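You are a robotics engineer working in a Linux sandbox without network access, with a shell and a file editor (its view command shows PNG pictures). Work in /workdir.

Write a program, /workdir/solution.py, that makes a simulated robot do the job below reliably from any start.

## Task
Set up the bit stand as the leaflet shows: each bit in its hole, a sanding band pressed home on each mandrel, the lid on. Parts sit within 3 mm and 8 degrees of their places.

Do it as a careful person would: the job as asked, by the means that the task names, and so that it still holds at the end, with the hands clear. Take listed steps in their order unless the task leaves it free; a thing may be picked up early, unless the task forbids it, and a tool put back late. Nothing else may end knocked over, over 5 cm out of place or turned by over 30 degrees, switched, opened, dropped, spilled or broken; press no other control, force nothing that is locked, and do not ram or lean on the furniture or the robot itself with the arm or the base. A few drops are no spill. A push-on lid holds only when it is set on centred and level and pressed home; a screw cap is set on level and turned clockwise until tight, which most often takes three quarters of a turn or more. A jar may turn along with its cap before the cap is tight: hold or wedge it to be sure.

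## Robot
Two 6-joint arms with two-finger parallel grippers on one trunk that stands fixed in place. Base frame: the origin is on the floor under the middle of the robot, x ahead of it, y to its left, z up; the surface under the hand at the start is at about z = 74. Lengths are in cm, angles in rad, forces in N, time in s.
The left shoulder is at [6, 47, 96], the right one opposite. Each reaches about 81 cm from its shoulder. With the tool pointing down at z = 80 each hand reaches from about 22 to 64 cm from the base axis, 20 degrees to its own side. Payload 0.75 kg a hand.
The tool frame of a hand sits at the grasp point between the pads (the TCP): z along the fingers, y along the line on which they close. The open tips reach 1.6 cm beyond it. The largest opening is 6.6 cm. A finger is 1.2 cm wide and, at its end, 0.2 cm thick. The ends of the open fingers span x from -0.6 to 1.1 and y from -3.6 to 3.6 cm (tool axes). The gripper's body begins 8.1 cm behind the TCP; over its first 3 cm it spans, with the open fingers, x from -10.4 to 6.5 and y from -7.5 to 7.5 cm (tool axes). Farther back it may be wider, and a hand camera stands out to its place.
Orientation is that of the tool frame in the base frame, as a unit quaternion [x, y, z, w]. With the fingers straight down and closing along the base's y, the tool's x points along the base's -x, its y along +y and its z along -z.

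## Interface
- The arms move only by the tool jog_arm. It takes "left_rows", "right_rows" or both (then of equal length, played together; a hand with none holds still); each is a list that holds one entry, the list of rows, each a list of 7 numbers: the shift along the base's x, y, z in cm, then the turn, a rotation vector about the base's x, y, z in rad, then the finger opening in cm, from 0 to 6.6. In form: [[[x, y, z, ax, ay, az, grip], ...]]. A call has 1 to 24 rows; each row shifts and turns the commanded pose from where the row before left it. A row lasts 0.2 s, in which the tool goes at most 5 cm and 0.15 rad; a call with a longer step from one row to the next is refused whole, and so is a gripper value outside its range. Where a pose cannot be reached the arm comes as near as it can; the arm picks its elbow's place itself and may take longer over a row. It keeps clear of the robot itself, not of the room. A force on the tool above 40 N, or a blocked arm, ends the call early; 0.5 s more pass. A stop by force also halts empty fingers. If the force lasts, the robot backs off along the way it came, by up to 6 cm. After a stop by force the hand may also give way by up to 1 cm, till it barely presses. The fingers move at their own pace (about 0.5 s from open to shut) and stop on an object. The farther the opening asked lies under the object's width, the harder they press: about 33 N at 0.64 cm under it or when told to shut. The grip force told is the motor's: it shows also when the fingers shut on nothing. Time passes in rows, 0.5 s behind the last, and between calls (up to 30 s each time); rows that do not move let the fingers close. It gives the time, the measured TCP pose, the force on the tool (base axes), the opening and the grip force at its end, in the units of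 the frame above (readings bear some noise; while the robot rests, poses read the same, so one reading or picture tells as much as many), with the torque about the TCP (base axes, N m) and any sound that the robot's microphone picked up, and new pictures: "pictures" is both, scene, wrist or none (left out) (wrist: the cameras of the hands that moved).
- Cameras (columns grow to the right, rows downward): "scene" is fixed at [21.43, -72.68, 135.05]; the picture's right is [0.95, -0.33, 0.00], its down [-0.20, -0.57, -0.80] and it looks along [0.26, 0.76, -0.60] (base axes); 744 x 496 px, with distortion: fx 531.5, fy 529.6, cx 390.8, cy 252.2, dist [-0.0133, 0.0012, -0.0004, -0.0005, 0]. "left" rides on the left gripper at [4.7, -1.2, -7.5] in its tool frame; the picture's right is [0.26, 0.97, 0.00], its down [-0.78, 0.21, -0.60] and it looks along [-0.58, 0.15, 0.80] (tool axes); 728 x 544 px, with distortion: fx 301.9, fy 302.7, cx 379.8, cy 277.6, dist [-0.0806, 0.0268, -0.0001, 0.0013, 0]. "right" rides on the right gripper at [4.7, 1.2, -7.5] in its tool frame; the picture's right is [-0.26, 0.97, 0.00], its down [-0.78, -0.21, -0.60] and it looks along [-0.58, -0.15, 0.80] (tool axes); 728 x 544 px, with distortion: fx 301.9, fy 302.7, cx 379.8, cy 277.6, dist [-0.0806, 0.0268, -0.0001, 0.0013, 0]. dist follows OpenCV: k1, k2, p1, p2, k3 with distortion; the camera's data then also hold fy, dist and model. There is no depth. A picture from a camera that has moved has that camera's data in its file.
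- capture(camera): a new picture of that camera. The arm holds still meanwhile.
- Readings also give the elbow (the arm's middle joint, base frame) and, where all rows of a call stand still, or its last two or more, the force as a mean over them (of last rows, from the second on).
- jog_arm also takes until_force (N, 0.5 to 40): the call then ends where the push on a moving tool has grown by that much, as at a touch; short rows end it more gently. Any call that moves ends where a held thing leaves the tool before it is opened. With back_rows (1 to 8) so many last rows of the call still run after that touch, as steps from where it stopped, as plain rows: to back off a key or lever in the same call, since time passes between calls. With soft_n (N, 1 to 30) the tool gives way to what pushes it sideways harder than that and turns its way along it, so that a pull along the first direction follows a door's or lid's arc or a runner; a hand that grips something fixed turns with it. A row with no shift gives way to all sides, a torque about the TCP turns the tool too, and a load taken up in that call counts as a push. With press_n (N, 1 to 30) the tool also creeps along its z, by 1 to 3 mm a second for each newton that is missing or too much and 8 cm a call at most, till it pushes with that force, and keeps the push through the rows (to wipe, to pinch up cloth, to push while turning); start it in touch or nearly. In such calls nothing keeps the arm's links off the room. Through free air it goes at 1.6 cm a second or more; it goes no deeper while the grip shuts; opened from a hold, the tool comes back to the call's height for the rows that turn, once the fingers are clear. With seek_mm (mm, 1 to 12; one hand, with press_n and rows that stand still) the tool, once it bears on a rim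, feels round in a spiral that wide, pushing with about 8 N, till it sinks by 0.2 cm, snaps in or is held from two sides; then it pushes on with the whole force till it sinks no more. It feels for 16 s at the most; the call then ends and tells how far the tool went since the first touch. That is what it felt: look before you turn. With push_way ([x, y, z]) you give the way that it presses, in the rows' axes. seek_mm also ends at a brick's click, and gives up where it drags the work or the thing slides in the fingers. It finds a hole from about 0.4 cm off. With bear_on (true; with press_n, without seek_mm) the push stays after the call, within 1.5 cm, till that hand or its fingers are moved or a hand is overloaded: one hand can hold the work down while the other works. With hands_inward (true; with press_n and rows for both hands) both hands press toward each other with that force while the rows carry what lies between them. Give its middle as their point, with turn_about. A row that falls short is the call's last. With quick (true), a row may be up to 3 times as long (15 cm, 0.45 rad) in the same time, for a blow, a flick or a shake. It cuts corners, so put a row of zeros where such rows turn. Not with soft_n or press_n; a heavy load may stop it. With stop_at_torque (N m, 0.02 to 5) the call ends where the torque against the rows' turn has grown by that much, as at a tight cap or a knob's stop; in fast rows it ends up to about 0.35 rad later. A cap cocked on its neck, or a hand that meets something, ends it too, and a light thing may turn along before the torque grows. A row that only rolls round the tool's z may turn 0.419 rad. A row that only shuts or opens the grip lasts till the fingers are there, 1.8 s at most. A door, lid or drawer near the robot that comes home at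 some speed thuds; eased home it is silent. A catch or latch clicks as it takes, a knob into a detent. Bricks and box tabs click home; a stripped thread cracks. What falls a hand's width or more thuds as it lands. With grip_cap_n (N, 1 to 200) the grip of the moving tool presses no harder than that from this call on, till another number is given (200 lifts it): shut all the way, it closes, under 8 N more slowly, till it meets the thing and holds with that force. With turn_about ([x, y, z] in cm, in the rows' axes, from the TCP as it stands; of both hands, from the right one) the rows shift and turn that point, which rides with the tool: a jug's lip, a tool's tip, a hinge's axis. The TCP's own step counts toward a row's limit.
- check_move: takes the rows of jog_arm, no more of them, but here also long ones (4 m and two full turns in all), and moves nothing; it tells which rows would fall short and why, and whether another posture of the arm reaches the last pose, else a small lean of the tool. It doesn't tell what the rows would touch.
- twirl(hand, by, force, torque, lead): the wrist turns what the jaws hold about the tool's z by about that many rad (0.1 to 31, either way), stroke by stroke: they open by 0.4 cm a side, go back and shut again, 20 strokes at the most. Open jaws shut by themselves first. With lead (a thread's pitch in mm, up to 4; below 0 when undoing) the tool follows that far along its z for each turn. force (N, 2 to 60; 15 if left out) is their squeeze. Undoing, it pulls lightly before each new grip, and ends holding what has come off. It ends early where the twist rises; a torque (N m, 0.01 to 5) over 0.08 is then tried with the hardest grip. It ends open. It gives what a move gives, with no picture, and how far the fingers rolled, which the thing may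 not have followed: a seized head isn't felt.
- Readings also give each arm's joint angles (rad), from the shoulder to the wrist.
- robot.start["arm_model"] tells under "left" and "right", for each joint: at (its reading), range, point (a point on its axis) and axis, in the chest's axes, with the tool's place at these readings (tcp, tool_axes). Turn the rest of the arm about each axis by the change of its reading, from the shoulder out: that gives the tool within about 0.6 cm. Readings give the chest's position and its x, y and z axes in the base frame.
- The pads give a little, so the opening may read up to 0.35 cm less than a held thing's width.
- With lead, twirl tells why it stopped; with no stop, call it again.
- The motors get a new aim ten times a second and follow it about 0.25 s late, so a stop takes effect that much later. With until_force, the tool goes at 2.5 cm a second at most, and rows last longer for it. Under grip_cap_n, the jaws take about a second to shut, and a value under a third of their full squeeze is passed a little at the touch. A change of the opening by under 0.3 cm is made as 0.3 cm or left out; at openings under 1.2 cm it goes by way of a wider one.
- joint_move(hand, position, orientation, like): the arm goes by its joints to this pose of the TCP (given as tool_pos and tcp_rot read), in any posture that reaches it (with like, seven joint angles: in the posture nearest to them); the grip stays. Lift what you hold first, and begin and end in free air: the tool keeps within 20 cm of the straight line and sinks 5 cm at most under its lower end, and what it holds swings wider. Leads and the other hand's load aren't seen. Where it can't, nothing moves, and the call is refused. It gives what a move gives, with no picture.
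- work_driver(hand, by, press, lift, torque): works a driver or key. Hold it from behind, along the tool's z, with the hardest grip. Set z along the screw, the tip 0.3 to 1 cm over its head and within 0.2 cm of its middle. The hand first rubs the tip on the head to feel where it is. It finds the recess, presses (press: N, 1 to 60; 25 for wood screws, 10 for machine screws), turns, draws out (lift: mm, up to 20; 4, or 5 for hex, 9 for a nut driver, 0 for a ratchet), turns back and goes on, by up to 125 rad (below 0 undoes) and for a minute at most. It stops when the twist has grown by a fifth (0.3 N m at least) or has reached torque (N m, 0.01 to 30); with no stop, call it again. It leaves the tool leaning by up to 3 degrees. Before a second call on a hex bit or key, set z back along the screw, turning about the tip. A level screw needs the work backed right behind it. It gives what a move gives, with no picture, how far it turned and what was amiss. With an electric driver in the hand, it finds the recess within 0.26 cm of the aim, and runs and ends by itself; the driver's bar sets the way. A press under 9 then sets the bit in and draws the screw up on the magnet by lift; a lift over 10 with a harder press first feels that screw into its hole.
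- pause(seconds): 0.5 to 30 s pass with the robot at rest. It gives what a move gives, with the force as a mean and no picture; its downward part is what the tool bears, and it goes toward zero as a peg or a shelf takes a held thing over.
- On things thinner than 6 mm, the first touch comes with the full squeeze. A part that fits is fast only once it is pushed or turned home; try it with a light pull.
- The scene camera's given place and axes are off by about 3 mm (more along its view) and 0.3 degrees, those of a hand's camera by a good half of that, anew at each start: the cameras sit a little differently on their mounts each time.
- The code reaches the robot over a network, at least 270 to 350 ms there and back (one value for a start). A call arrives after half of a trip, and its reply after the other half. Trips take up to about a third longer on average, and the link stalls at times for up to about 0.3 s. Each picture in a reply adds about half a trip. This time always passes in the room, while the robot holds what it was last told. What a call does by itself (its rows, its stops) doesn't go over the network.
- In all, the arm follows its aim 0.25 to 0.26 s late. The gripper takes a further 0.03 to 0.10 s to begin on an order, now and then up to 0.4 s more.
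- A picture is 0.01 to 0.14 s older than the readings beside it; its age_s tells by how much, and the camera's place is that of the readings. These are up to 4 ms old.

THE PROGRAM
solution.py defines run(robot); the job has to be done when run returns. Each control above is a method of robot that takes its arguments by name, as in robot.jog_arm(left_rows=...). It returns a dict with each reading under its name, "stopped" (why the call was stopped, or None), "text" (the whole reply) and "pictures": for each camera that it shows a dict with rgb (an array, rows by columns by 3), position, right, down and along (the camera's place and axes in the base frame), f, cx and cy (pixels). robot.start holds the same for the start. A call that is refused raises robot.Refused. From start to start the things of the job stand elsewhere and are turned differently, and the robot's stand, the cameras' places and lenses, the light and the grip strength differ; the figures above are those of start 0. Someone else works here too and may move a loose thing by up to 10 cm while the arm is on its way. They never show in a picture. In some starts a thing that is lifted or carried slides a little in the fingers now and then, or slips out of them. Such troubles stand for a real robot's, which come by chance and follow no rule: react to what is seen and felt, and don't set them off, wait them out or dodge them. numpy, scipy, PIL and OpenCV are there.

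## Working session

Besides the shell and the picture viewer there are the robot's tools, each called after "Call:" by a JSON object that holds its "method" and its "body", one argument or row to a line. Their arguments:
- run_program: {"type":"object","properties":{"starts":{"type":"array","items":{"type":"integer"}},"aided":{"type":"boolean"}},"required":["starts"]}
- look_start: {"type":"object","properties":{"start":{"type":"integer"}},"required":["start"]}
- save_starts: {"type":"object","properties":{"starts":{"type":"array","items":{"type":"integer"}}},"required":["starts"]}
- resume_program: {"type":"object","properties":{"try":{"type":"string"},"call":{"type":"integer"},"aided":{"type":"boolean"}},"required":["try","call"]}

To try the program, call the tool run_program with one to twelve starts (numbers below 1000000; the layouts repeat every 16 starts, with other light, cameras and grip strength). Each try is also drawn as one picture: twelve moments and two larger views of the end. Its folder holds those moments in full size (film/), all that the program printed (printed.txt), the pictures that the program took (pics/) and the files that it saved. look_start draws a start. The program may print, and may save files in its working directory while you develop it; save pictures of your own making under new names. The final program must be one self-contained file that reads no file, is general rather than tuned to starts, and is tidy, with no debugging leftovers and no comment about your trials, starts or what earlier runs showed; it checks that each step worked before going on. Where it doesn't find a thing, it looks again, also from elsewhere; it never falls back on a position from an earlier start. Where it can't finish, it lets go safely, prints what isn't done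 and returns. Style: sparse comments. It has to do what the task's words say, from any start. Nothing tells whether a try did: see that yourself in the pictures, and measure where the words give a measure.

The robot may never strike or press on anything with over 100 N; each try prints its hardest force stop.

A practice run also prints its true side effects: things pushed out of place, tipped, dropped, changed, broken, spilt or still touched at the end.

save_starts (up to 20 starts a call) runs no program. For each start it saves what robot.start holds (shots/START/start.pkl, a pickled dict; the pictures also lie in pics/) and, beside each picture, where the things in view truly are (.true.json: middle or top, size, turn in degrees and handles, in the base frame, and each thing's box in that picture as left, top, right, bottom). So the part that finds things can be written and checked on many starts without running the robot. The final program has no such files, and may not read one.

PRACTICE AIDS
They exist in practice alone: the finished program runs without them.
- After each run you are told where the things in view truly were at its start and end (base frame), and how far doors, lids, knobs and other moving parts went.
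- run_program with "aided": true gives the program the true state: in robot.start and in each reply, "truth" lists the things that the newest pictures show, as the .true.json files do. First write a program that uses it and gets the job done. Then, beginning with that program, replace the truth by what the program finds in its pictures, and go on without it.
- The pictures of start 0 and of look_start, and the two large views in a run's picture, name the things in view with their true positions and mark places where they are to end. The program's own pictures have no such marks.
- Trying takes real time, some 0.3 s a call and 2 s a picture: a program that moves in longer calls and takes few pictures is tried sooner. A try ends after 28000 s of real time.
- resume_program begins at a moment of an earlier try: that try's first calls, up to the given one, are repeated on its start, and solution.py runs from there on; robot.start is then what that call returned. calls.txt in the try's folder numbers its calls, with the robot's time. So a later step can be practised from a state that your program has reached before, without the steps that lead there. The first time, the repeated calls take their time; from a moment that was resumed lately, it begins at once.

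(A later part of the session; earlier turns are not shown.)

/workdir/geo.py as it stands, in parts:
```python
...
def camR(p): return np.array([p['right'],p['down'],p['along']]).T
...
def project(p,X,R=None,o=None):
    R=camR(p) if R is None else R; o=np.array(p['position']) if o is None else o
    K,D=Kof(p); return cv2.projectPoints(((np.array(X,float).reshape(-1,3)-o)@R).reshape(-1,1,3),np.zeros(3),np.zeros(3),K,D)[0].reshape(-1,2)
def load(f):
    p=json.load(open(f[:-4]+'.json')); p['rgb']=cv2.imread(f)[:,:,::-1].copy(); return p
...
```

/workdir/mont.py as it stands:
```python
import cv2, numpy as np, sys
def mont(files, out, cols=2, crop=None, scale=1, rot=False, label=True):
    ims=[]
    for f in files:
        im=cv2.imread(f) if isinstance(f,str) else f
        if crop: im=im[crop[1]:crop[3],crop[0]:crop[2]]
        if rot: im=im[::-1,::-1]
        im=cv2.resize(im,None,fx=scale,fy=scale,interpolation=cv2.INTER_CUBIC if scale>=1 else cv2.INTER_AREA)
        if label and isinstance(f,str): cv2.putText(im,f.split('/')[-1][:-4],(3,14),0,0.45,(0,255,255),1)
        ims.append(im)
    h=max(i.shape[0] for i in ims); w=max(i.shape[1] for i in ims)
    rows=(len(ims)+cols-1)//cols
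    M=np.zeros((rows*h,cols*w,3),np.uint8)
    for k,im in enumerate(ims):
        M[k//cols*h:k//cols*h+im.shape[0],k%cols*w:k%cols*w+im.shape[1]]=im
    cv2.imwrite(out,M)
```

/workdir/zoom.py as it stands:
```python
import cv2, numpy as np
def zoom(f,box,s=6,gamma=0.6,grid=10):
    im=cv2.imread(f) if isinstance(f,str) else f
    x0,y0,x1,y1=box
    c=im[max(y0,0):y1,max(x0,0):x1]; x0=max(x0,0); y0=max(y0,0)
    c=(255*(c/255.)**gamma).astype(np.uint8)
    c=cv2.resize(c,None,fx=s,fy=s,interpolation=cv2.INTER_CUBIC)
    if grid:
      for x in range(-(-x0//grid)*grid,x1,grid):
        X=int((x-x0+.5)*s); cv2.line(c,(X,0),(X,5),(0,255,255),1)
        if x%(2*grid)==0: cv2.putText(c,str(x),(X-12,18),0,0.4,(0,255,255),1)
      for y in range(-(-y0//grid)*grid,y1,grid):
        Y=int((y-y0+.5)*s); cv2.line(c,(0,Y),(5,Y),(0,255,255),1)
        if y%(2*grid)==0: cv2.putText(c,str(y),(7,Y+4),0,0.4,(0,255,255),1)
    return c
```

View /workdir/v/b.png

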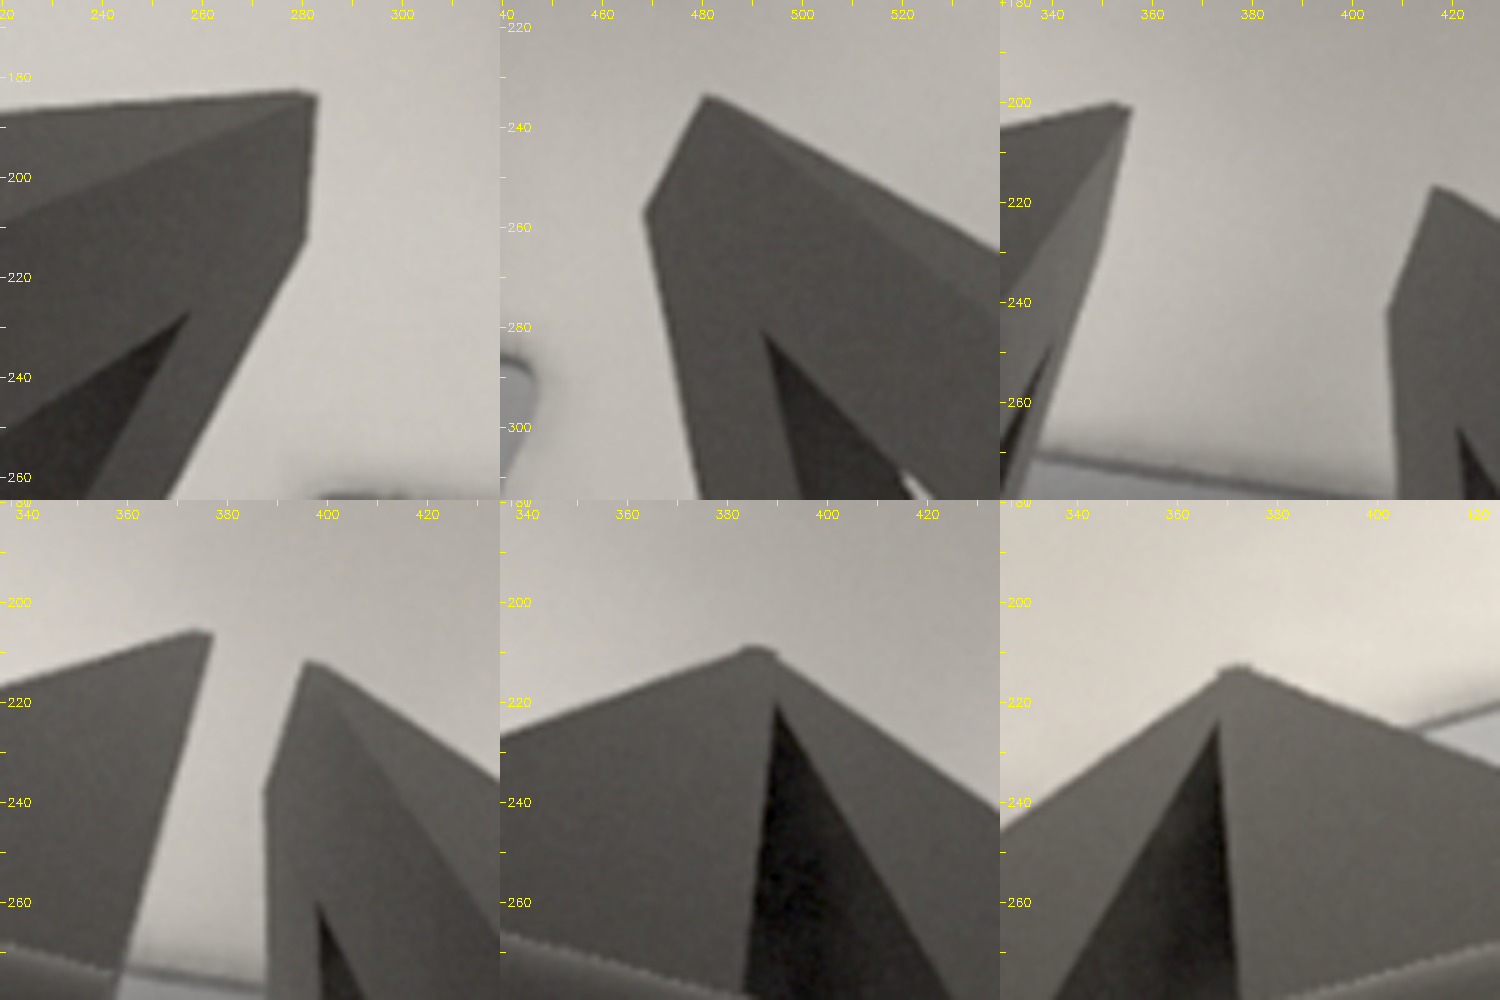

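```bash
cd /workdir
cat > t10.py <<'E'
from geo import *
from scipy.optimize import least_squares
log=pickle.load(open('runs/007_start0/log.pkl','rb'))
P=[(r['pictures'],r) for n,kw,r,t in log[1:] if r.get('pictures')]
p,r=P[0][0]['left'],P[0][1]
print({k:v for k,v in p.items() if k!='rgb'})
R=Rot.from_quat(r['left_tcp_rot']).as_matrix()
for pp,r in P[:20]:
    for h,p in pp.items():
        R=Rot.from_quat(r[h+'_tcp_rot']).as_matrix()
        print(h,np.round(R.T@(np.array(p['position'])-r[h+'_tool_pos']),3),np.round(Rot.from_matrix(R.T@camR(p)).as_euler('ZYX',degrees=True),2),p['age_s'])
p=P[0][0]['left']
E
python t10.py; python - <<'E'
import pickle,numpy as np
from scipy.spatial.transform import Rotation as Rot
np.set_printoptions(precision=3,suppress=True)
for s in range(6):
    r=pickle.load(open(f'/workdir/shots/{s}/start.pkl','rb'))
    for h in ('left','right'):
        p=r['pictures'][h]; R=Rot.from_quat(r[h+'_tcp_rot']).as_matrix()
        print(s,h,R.T@(np.array(p['position'])-r[h+'_tool_pos']),(R.T@np.array([p['right'],p['down'],p['along']]).T).T.ravel(),p['f'],p['fy'],p['cx'],p['cy'],p['dist'],p['rgb'].shape)
E
```

```text
{'position': array([25.14, 23.74, 99.45]), 'right': array([-0.25,  0.97,  0.02]), 'down': array([0.78, 0.19, 0.59]), 'along': array([ 0.57,  0.16, -0.81]), 'f': 301.9, 'cx': 379.8, 'cy': 277.6, 'fy': 302.7, 'dist': array([-0.08,  0.03, -0.  ,  0.  ,  0.  ]), 'model': 'radial', 'age_s': 0.05}
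left [ 4.74 -1.24 -7.41] [ 75.01  -0.01 -36.68] 0.05
right [ 4.76  1.25 -7.66] [104.78   0.07 -36.68] 0.027
left [ 4.73 -1.23 -7.42] [ 75.09   0.01 -36.71] 0.024
right [ 4.75  1.25 -7.66] [104.74   0.04 -36.68] 0.034
left [ 4.73 -1.27 -7.43] [ 75.1    0.07 -36.63] 0.044
right [ 4.74  1.25 -7.66] [104.88   0.09 -36.65] 0.031
left [ 4.74 -1.27 -7.44] [ 75.11   0.09 -36.63] 0.037
right [ 4.76  1.25 -7.66] [104.76   0.04 -36.62] 0.048
left [ 4.75 -1.24 -7.44] [ 75.07   0.06 -36.74] 0.044
right [ 4.77  1.26 -7.66] [104.74   0.01 -36.62] 0.034
left [ 4.76 -1.26 -7.44] [ 75.07   0.06 -36.64] 0.044
right [ 4.77  1.27 -7.65] [104.78  -0.03 -36.63] 0.041
left [ 4.75 -1.25 -7.44] [ 75.06   0.04 -36.64] 0.041
right [ 4.78  1.26 -7.66] [104.8    0.05 -36.72] 0.051
left [ 4.8  -1.25 -7.45] [ 75.1    0.03 -36.67] 0.028
left [ 4.79 -1.25 -7.45] [ 75.18  -0.04 -36.73] 0.028
left [ 4.81 -1.21 -7.5 ] [ 75.22  -0.   -36.69] 0.025
left [ 4.8  -1.27 -7.48] [ 75.15   0.12 -36.77] 0.035
left [ 4.83 -1.26 -7.45] [ 75.1    0.04 -36.73] 0.045
right [ 4.67  1.26 -7.66] [104.77   0.04 -36.67] 0.026
0 left [ 4.717 -1.26  -7.428] [ 0.257  0.966 -0.    -0.775  0.206 -0.598 -0.577  0.154  0.802] 301.9 302.7 379.8 277.6 [-0.081  0.027 -0.     0.001  0.   ] (544, 728, 3)
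0 right [ 4.742  1.251 -7.671] [-0.255  0.967 -0.002 -0.775 -0.206 -0.597 -0.578 -0.151  0.802] 301.9 302.7 379.8 277.6 [-0.081  0.027 -0.     0.001  0.   ] (544, 728, 3)
1 left [ 4.707 -1.219 -7.474] [ 0.255  0.967 -0.001 -0.776  0.204 -0.597 -0.577  0.153  0.802] 301.9 302.7 379.8 277.6 [-0.081  0.027 -0.     0.001  0.   ] (544, 728, 3)
1 right [ 4.706  1.286 -7.619] [-0.257  0.966  0.001 -0.775 -0.205 -0.597 -0.577 -0.154  0.802] 301.9 302.7 379.8 277.6 [-0.081  0.027 -0.     0.001  0.   ] (544, 728, 3)
2 left [ 4.72  -1.226 -7.43 ] [ 0.255  0.967  0.001 -0.777  0.205 -0.596 -0.576  0.151  0.803] 301.9 302.7 379.8 277.6 [-0.081  0.027 -0.     0.001  0.   ] (544, 728, 3)
2 right [ 4.704  1.261 -7.661] [-0.258  0.966 -0.    -0.776 -0.207 -0.596 -0.575 -0.153  0.803] 301.9 302.7 379.8 277.6 [-0.081  0.027 -0.     0.001  0.   ] (544, 728, 3)
3 left [ 4.687 -1.245 -7.437] [ 0.256  0.967 -0.001 -0.777  0.205 -0.595 -0.575  0.153  0.804] 301.9 302.7 379.8 277.6 [-0.081  0.027 -0.     0.001  0.   ] (544, 728, 3)
3 right [ 4.671  1.257 -7.639] [-0.256  0.967  0.001 -0.777 -0.205 -0.595 -0.575 -0.154  0.803] 301.9 302.7 379.8 277.6 [-0.081  0.027 -0.     0.001  0.   ] (544, 728, 3)
4 left [ 4.687 -1.244 -7.452] [ 0.255  0.967 -0.001 -0.776  0.204 -0.597 -0.577  0.153  0.802] 301.9 302.7 379.8 277.6 [-0.081  0.027 -0.     0.001  0.   ] (544, 728, 3)
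4 right [ 4.691  1.242 -7.63 ] [-0.258  0.966  0.001 -0.775 -0.207 -0.597 -0.577 -0.155  0.802] 301.9 302.7 379.8 277.6 [-0.081  0.027 -0.     0.001  0.   ] (544, 728, 3)
5 left [ 4.679 -1.264 -7.446] [ 0.257  0.966 -0.003 -0.776  0.205 -0.597 -0.576  0.155  0.803] 301.9 302.7 379.8 277.6 [-0.081  0.027 -0.     0.001  0.   ] (544, 728, 3)
5 right [ 4.681  1.232 -7.621] [-0.257  0.966 -0.002 -0.775 -0.207 -0.597 -0.577 -0.152  0.803] 301.9 302.7 379.8 277.6 [-0.081  0.027 -0.     0.001  0.   ] (544, 728, 3)
```

```bash
cd /workdir && cat > t10.py <<'E'
from geo import *
from scipy.optimize import least_squares
log=pickle.load(open('runs/007_start0/log.pkl','rb'))
p=log[0][2]['pictures']['left']
Rm=Rot.from_euler('ZYX',[75.1,0,-36.67],degrees=True).as_matrix(); om=np.array([4.72,-1.25,-7.5])
obs=[(6.59,-1,0,283.2,183.6),(6.59,-1,1,280.9,212.4),(6.59,1,0,480.6,233.2),(6.59,1,1,468.2,257.2),(2,-1,0,356.2,200.8),(2,-1,1,350,229),(2,1,0,416.3,216.5),(2,1,1,406.9,242),(.59,-1,0,377.3,206.2),(.59,1,0,395.8,211.4),(.59,1,1,387.3,237.5)]
def f(x):
    V=x[:6].reshape(2,3); out=[]
    for w,s,k,u,v in obs:
        X=np.array([V[k,0],s*(w/2+V[k,1]),V[k,2]])
        out+=list(project(p,X,Rot.from_rotvec(x[7:]).as_matrix()@Rm,om+[0,x[6],0])[0]-[u,v])
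    return np.r_[out,x[7:]/0.003*0.3]
r=least_squares(f,np.r_[.6,0,1.6,-.6,0,1.6,0,0,0,0]); np.set_printoptions(precision=3); print(r.x,r.fun)
E
python t10.py; python -c "
from zoom import *
from mont import *
P='runs/007_start0/pics/'
L=[zoom(P+'004_left.png',(0,150,728,544),2,0.45,20),zoom(P+'012_left.png',(0,150,728,544),2,0.45,20)]
mont(L,'v/b.png',1)
"
```

```text
[ 0.92   0.011  1.547 -0.055 -0.006  1.5    0.017  0.002  0.    -0.002] [ 0.034 -0.191 -0.028  0.182 -0.147 -0.163  0.064 -0.129 -0.278  0.346 -0.006 -0.305  0.269 -0.064  0.037  0.229  0.188  0.33   0.046 -0.241 -0.183 -0.009  0.165  0.    -0.204]
```

View /workdir/v/b.png

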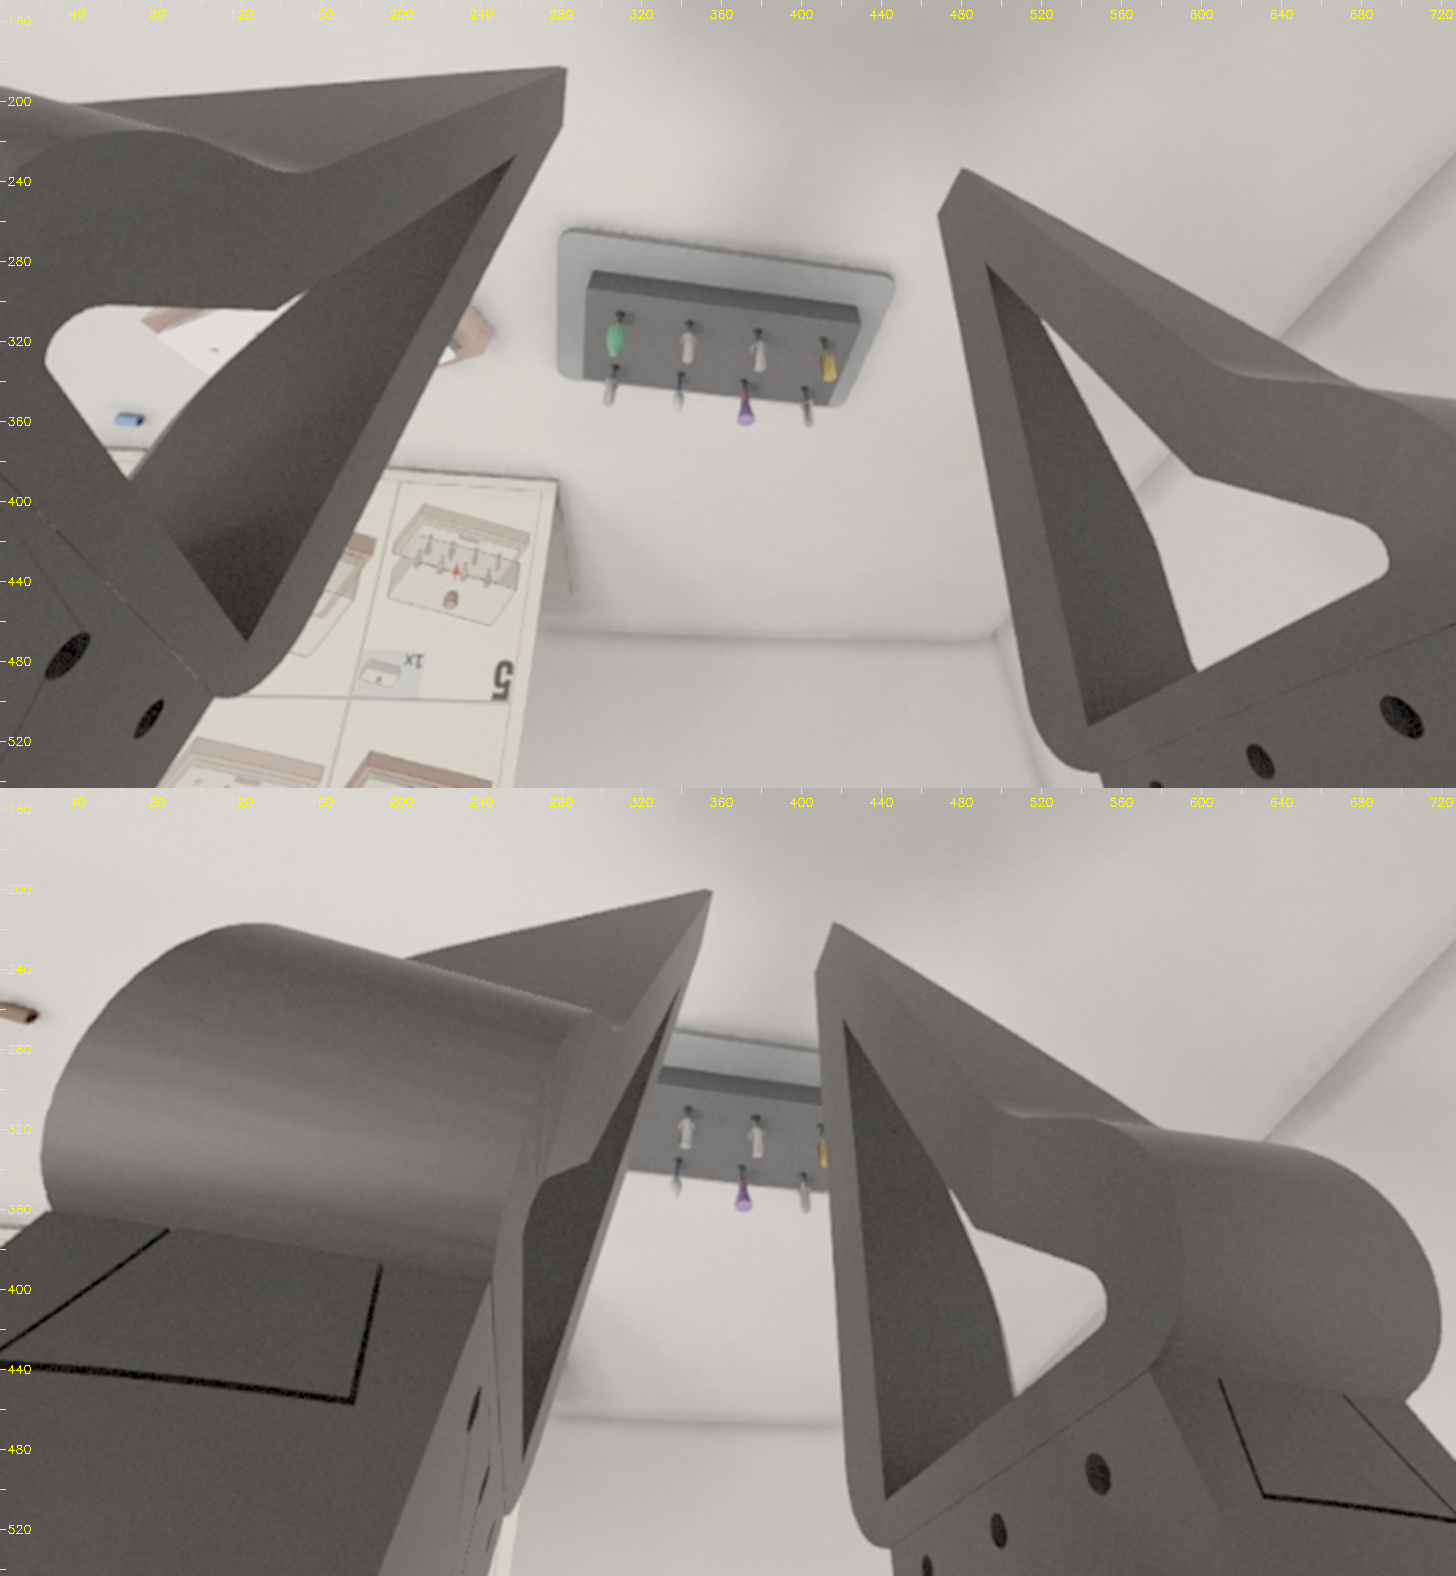

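```bash
cd /workdir && cat > vis.py <<'E'
import cv2
import numpy as np
from scipy.spatial.transform import Rotation as Rot
from kin import rz, ry, rx
UPZ = np.array([0, 0, 1.0])
def unit(v): return v / np.linalg.norm(v, axis=-1, keepdims=True)
def turn(v): return cv2.Rodrigues(np.asarray(v, float))[0]
def rotvec(R): return Rot.from_matrix(R).as_rotvec()

def ring(r, z, at=(0, 0), n=24):
    a = np.arange(n) * 2 * np.pi / n
    return np.c_[at[0] + r * np.cos(a), at[1] + r * np.sin(a), np.full(n, z)]

def plate(a, b, z, r=0.0, at=(0, 0)):
    t = np.linspace(0, np.pi / 2, 5)
    pts = [np.c_[sx * (a - r + r * np.cos(t)), sy * (b - r + r * np.sin(t))] for sx in (1, -1) for sy in (1, -1)]
    return np.c_[np.vstack(pts) + at, np.full(20, z)]

class Shape:
    """Convex pieces as (vertices, layer, colour weights of inside minus outside); higher layers hide lower ones."""
    def __init__(self, pieces):
        self.pieces = pieces
        self.V = np.vstack([p[0] for p in pieces])
        self.first = np.cumsum([0] + [len(p[0]) for p in pieces])

BRIGHT = np.ones(3) / 3 ** 0.5
DARK = -BRIGHT
ANY = np.zeros(3)

class View:
    def __init__(self, pic, R, o, gain=1.0):
        self.rgb = cv2.GaussianBlur(pic['rgb'].astype(np.float32) * np.float32(gain), (0, 0), 0.6)
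        self.f = np.array([pic['f'], pic.get('fy', pic['f'])])
        self.c = np.array([pic['cx'], pic['cy']])
        self.dist = np.array(pic.get('dist', np.zeros(5)), float)
        self.R, self.o = R, o
        self.hidden = np.zeros(self.rgb.shape[:2], np.uint8)

    def pix(self, X):
        C = (X - self.o) @ self.R
        n = C[..., :2] / np.maximum(C[..., 2:], 0.5)
        x, y = n[..., 0], n[..., 1]
        k1, k2, p1, p2, k3 = self.dist
        r = np.minimum(x * x + y * y, 3.0)
        k = 1 + r * (k1 + r * (k2 + r * k3))
        return np.stack([x * k + 2 * p1 * x * y + p2 * (r + 2 * x * x), y * k + p1 * (r + 2 * y * y) + 2 * p2 * x * y], -1) * self.f + self.c

    def rays(self, uv):
        n = (np.asarray(uv, float).reshape(-1, 1, 2) - self.c) / self.f
        n = cv2.undistortPointsIter(n, np.eye(3), self.dist, None, None, (3, 20, 1e-9)).reshape(-1, 2)
        return unit(np.c_[n, np.ones(len(n))]) @ self.R.T

    def on_plane(self, uv, z):
        d = self.rays(uv)
        return self.o + d * ((z - self.o[2]) / np.minimum(d[:, 2], -1e-3))[:, None]

    def sample(self, uv, image=None):
        image = self.rgb if image is None else image
        m = np.ascontiguousarray(uv.reshape(-1, 2).T, np.float32)
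        pad = -m.shape[1] % 256
        m = np.pad(m, ((0, 0), (0, pad))).reshape(2, -1, 256)
        out = cv2.remap(image, m[0], m[1], cv2.INTER_LINEAR, borderMode=cv2.BORDER_REPLICATE)
        return out.reshape(-1, *image.shape[2:])[:uv.size // 2].reshape(*uv.shape[:-1], *image.shape[2:])

    def sees(self, uv):
        h, w = self.hidden.shape
        u, v = np.clip(np.rint(uv), -1, 9999).astype(int).T
        inside = (u > 2) & (u < w - 3) & (v > 2) & (v < h - 3)
        return inside & (self.hidden[v.clip(0, h - 1), u.clip(0, w - 1)] == 0)

    def cover(self, shape, V, grow=2, mask=None):
        mask = np.zeros_like(self.hidden) if mask is None else mask
        uv = np.clip(self.pix(V), -3000, 3000)
        for a, b in zip(shape.first, shape.first[1:]):
            hull = cv2.convexHull(np.rint(uv[a:b]).astype(np.int32))
            cv2.fillConvexPoly(mask, hull, 1)
            if grow:
                cv2.polylines(mask, [hull], True, 1, 2 * grow)
        return mask

    def outline(self, shape, V, step=3.0):
        """Visible outline samples: two vertex indices, the share between them, pixel, outward normal, colour weights."""
        uv = self.pix(V)
        front = (V - self.o) @ self.R[:, 2] > 1.5
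        hulls = []
        for (_, layer, w), a, b in zip(shape.pieces, shape.first, shape.first[1:]):
            if not front[a:b].all():
                continue
            n = (V[a:b] - self.o) @ self.R
            i = a + cv2.convexHull((n[:, :2] / n[:, 2:] * 300).astype(np.float32), returnPoints=False).ravel()
            j = np.roll(i, -1)
            keep = np.linalg.norm(uv[j] - uv[i], axis=1) > 1e-3
            if keep.sum() > 2:
                hulls.append((i[keep], j[keep], layer, w))
        out = []
        for k, (i, j, layer, w) in enumerate(hulls):
            ends = np.r_[0, np.cumsum(np.minimum(np.linalg.norm(uv[j] - uv[i], axis=1), 900))]
            count = max(6, int(ends[-1] / step))
            s = (np.arange(count) + 0.5) * ends[-1] / count
            e = np.searchsorted(ends, s) - 1
            t = ((s - ends[e]) / np.diff(ends)[e])[:, None]
            X = V[i[e]] * (1 - t) + V[j[e]] * t
            p = self.pix(X)
            d = unit(self.pix(X + 0.01 * unit(V[j[e]] - V[i[e]])) - p + 1e-12)
            n = np.c_[d[:, 1], -d[:, 0]]
            ok = self.sees(p)
            for m, (i2, j2, layer2, _) in enumerate(hulls):
                if m != k and layer2 >= layer:
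                    d2 = unit(uv[j2] - uv[i2])
                    n2 = np.c_[d2[:, 1], -d2[:, 0]]
                    ok &= ((p + n) @ n2.T - (uv[i2] * n2).sum(1)).max(1) > 0
            out.append((i[e][ok], j[e][ok], t[ok], p[ok], n[ok], np.tile(w, (ok.sum(), 1))))
        if not out:
            return [np.zeros(0, int)] * 2 + [np.zeros((0, k)) for k in (1, 2, 2, 3)]
        return [np.concatenate(c) for c in zip(*out)]

    def contrast(self, p, n, w):
        """Step in colour across an edge, and that step as a share of the brightness there."""
        a, b = self.sample(p - 0.8 * n), self.sample(p + 0.8 * n)
        d = a - b
        g = np.where(np.abs(w).sum(-1) > 0, (d * w).sum(-1), np.linalg.norm(d, axis=-1))
        return g, g / ((a + b).mean(-1) / 2 + 40)

    def edges(self, p, n, w, reach):
        s = np.arange(-reach - 0.5, reach + 0.6, 0.5)
        g, rel = self.contrast(p[:, None] + s[:, None] * n[:, None], n[:, None], w[:, None])
        peak = (g[:, 1:-1] >= g[:, :-2]) & (g[:, 1:-1] > g[:, 2:])
        merit = peak * np.sqrt(np.clip(rel[:, 1:-1], 0, 0.5)) * np.exp(-0.5 * (s[1:-1] / reach) ** 2)
        k = merit.argmax(1) + 1
        r = np.arange(len(p))
        a, b, c = g[r, k - 1], g[r, k], g[r, k + 1]
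        shift = s[k] + 0.25 * np.clip((a - c) / np.minimum(a - 2 * b + c, -1e-6), -1, 1)
        return shift, (merit.max(1) > 0) * np.clip((rel[r, k] - 0.03) / 0.1, 0, 1)

    def match(self, shape, V, reach, step=1.5):
        """Best shift of a shape's outline in the picture, with its score from 0 to 1."""
        _, _, _, p, n, w = self.outline(shape, V, 4.0)
        if len(p) < 6:
            return np.zeros(2), 0.0
        k = slice(None, None, len(p) // 150 + 1)
        s = np.arange(-int(reach / step), int(reach / step) + 1) * step
        grid = np.stack(np.meshgrid(s, s), -1).reshape(-1, 2)
        score = np.clip(self.contrast(p[k] + grid[:, None], n[k], w[k])[1] / 0.2, 0, 1).mean(1)
        best = (score * (1 - 0.15 * (grid ** 2).sum(1) / max(reach, 1) ** 2)).argmax()
        return grid[best], score[best]


def fit(views, shape, place, sigma, x=None, reaches=(4, 3, 2, 1.5), step=3.0):
    """Fits parameters x (prior 0 +- sigma) so that the vertices place(x) lie on edges in the views."""
    sigma = np.asarray(sigma, float)
    x = np.zeros(len(sigma)) if x is None else np.array(x, float)
    for reach in reaches:
        V = place(x)
        steps = [place(x + d) for d in np.diag(sigma * 1e-3)]
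        J, shift, weight = [], [], []
        for view in views:
            i, j, t, p, n, w = view.outline(shape, V, step)
            if len(i):
                J.append(np.array([((view.pix(W[i] * (1 - t) + W[j] * t) - p) * n).sum(1) * 1e3 for W in steps]).T)
                s, c = view.edges(p, n, w, reach)
                shift.append(s)
                weight.append(c)
        if not J:
            return x, 0.0, np.diag(sigma ** 2), 0
        J, shift, weight = np.vstack(J), np.concatenate(shift), np.concatenate(weight)
        d = np.zeros(len(x))
        for scale in (reach, reach / 2, reach / 3, reach / 4, reach / 4):
            w = weight / (1 + ((shift - J @ d) / scale) ** 2) ** 2
            H = (J.T * w) @ J + np.eye(len(x))
            d = np.linalg.solve(H, J.T @ (w * shift) - x / sigma)
        x = x + d * sigma
    hit = weight * (np.abs(shift - J @ d) < 0.8)
    return x, hit.mean(), np.linalg.inv(H) * np.outer(sigma, sigma), hit.sum()
E
cat > dbg.py <<'E'
import cv2, numpy as np
def draw(view,items,box=None,s=3,gamma=0.7,edges=False,rot=False):
    """items: list of (shape,V)"""
    h,w=view.hidden.shape
    P=[view.outline(sh,V,3.0) for sh,V in items]
    if box is None: box=(0,0,w,h)
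    elif np.isscalar(box):
        c=np.mean([view.pix(V).mean(0) for sh,V in items],0); box=[int(v) for v in (c[0]-box,c[1]-box,c[0]+box,c[1]+box)]
    x0,y0,x1,y1=box
    M=np.array([[s,0,-x0*s+(s-1)/2],[0,s,-y0*s+(s-1)/2]],float)
    im=cv2.warpAffine((255*np.clip(view.rgb/255,0,1)**gamma).astype(np.uint8)[:,:,::-1],M,(int((x1-x0)*s),int((y1-y0)*s)),flags=cv2.INTER_CUBIC)
    for i,j,t,p,n,wv in P:
        if not len(p): continue
        sh,c=view.edges(p,n,wv,2)
        for q,a,b,nn in zip(p,sh,c,n):
            cv2.circle(im,tuple(np.rint((M@[*q,1])*8).astype(int).tolist()),7,(0,255,0) if b>0.3 and abs(a)<0.8 else (0,0,255),-1,cv2.LINE_AA,3)
    return im[::-1,::-1].copy() if rot else im
E
cat > t11.py <<'E'
from vis import *
from dbg import draw
from mont import mont
import pickle
np.set_printoptions(precision=3,suppress=True,linewidth=200)
log=pickle.load(open('runs/007_start0/log.pkl','rb'))
P=[(h,p,r[h+'_grip_width']) for n,kw,r,t in log[1:] if r.get('pictures') for h,p in r['pictures'].items()][:12]
def mount(h):
    s=-1 if h=='left' else 1
    return Rot.from_euler('ZYX',[90+14.9*s,0,-36.67],degrees=True).as_matrix(),np.array([4.72,1.25*s,-7.5])
v=View(P[0][1],*mount('left'))
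def tri(a,b):
    d=v.rays([a,b]); o=np.array([v.o,v.o*[1,-1,1]]); d=d*[[1,1,1],[1,-1,1]]
    t=np.linalg.lstsq(np.array([d[0],-d[1]]).T,o[1]-o[0],rcond=None)[0]; X=o+d*t[:,None]
    return X.mean(0)*[1,-1,1]-[0,3.295,0],np.linalg.norm(X[0]-X[1])
for a,b in [((283.2,183.6),(480.6,233.2)),((257,227),(492.5,280.5)),((123,469),(543,511)),((138,304),(597,387)),((33,478),(700,508)),((73,508),(630,530)),((107,497),(550,535))]: print(tri(a,b))
def onface(uv,y):
    d=v.rays(uv); return v.o+d*((y-v.o[1])/d[:,1])[:,None]
print(onface([(481,233),(468,257),(513,490),(535,534),(610,335),(660,340),(720,370)],3.295))
print(onface([(420,222),(500,312),(550,317),(585,360),(590,400),(578,438),(445,528),(440,544)],1.0))
E
python t11.py
```

```text
(array([0.896, 0.029, 1.582]), np.float64(0.014920899592373893))
(array([ 0.237,  0.237, -0.17 ]), np.float64(0.01104405844831154))
(array([-1.823,  0.827, -5.545]), np.float64(0.010946280983074121))
(array([ 1.037,  0.673, -4.338]), np.float64(0.03481328507746617))
(array([ 1.967, -0.35 , -6.65 ]), np.float64(0.22780856644988853))
(array([ 0.863, -0.154, -6.58 ]), np.float64(0.18411942709761028))
(array([-1.857,  0.819, -5.943]), np.float64(0.020924095484156184))
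[[ 0.932  3.295  1.503]
 [-0.094  3.295  1.548]
 [-1.507  3.295 -5.298]
 [-1.246  3.295 -6.095]
 [ 2.231  3.295 -4.264]
 [ 2.753  3.295 -4.826]
 [ 2.995  3.295 -5.487]]
[[ 1.042  1.     0.89 ]
 [ 2.485  1.    -4.588]
 [ 3.099  1.    -5.299]
 [ 3.169  1.    -5.903]
 [ 3.005  1.    -6.186]
 [ 2.713  1.    -6.363]
 [-0.152  1.    -6.341]
 [-0.393  1.    -6.477]]
```

```bash
cd /workdir && cat > t11.py <<'E'
from vis import *
from dbg import draw
from mont import mont
import pickle
np.set_printoptions(precision=3,suppress=True,linewidth=200)
log=pickle.load(open('runs/007_start0/log.pkl','rb'))
P=[(h,p,r[h+'_grip_width']) for n,kw,r,t in log[1:] if r.get('pictures') for h,p in r['pictures'].items()][:12]
def mount(h):
    s=-1 if h=='left' else 1
    return Rot.from_euler('ZYX',[90+14.9*s,0,-36.67],degrees=True).as_matrix(),np.array([4.72,1.25*s,-7.5])
x0=np.array([.92,1.55,-.06,1.53,.13, -2.25,0.83, 2.5,2.2, 1.9,-5.4,1.1,0.8,3.0])
def finger(x):
    a,az,b,bz,t,cx,ce,dx,de,bx,bzz,br,y0,y1=x
    wedge=[[a,0,az],[b,0,bz],[a,t,az],[b,t,bz],[cx,ce,-5.5],[cx,2.9,-5.5],[dx,.7,-4.5],[dx,de,-4.5]]
    boss=np.vstack([ring(br,y,(bx,bzz),16)[:,[0,2,1]] for y in (y0,y1)])
    block=[[x,y,z] for x in(-1.9,2.9) for y in (0.8,3.2) for z in(-5.6,-6.2)]
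    return [np.array(wedge),boss,np.array(block)]
def both(x,w): return [(V+[0,w/2,0])*[1,s,1] for s in(-1,1) for V in finger(x)]
sh=Shape([(V,0,DARK) for V in both(x0,0)])
views=[View(p,*mount(h)) for h,p,w in P]
class Multi:
    pass
sig=np.r_[[.05]*5,[.3]*9,[.15]*3,[.003]*3,[.15]*3,[.003]*3]
n=len(sh.V)
def place1(x,k):
    h,p,w=P[k]; c=x[14:20] if h=='left' else x[20:26]; o=views[k].o
    return (np.vstack(both(x0+x[:14],w))-o-c[:3])@turn(c[3:])+o
class Sub:
    def __init__(s,k): s.k=k; s.v=views[k]
    def outline(s,shape,V,step):
        o=s.v.outline(shape,V[s.k*n:(s.k+1)*n],step); o[0]=o[0]+s.k*n; o[1]=o[1]+s.k*n; ok=o[3][:,1]<470
        return [a[ok] for a in o]
    def pix(s,X): return s.v.pix(X)
    def edges(s,*a): return s.v.edges(*a)
x,sc,C,_=fit([Sub(k) for k in range(12)],sh,lambda x:np.vstack([place1(x,k) for k in range(12)]),sig,reaches=(20,15,10,8,5,4,3,2,2))
print(x0+x[:14],x[14:],sc,np.sqrt(np.diag(C)))
mont([draw(views[k],[(sh,place1(x,k))],(0,150,728,544),1) for k in (0,1,4,7,8,11)],'v/b.png',2)
E
python t11.py
```

```text
[ 0.844  1.561 -0.144  1.514  0.178 -2.694  0.705  2.029  2.857  2.032 -5.523  1.043  0.835  3.093] [-0.064  0.006 -0.02   0.     0.001 -0.002  0.155  0.144 -0.289  0.001  0.003  0.003] 0.7282321220221761 [0.018 0.026 0.017 0.027 0.011 0.016 0.004 0.013 0.017 0.015 0.023 0.004 0.004 0.011 0.011 0.004 0.023 0.    0.002 0.    0.011 0.006 0.023 0.001 0.002 0.   ]
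```

View /workdir/v/b.png

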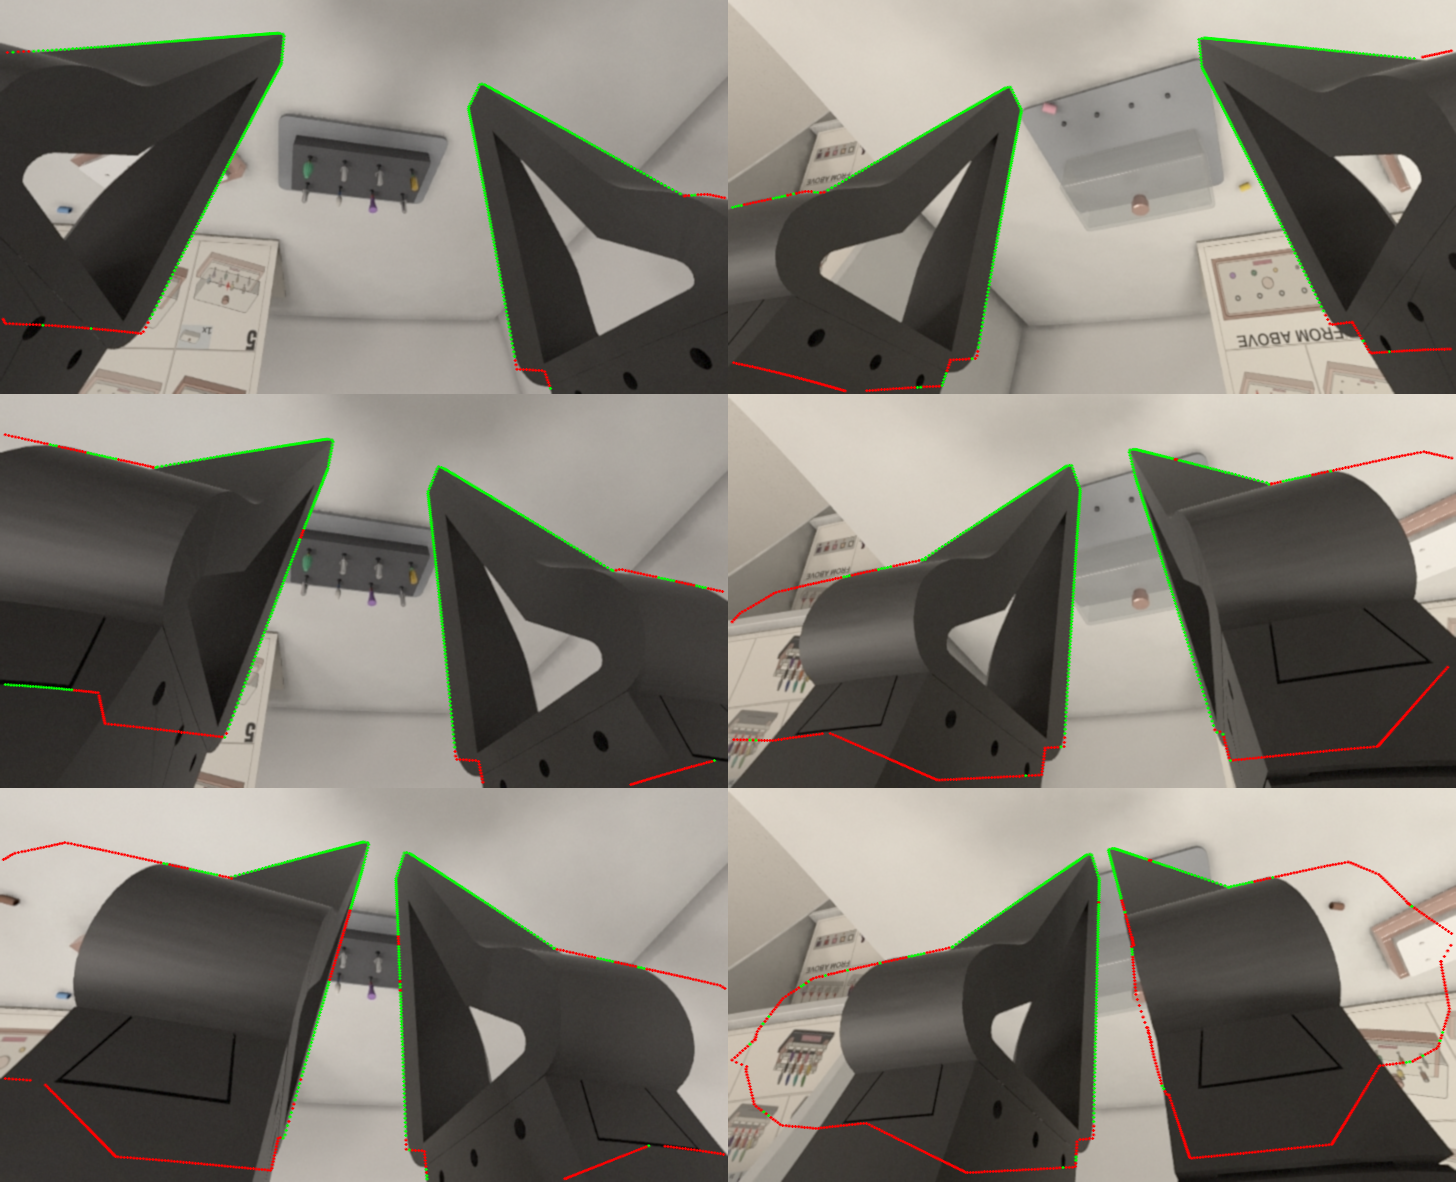

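```bash
cd /workdir && python -c "
from zoom import *
from mont import *
P='runs/007_start0/pics/'
L=[zoom(P+'005_right.png',(0,200,240,440),3,0.8,0)[::-1,::-1],zoom(P+'021_right.png',(0,304,240,544),3,0.8,0)[::-1,::-1],zoom(P+'041_right.png',(0,0,728,544),1,0.8,0)[::-1,::-1],zoom(P+'000_right.png',(0,0,728,544),1,0.8,0)[::-1,::-1]]
mont([l.copy() for l in L],'v/b.png',2)
"
```

```text
(no output)
```

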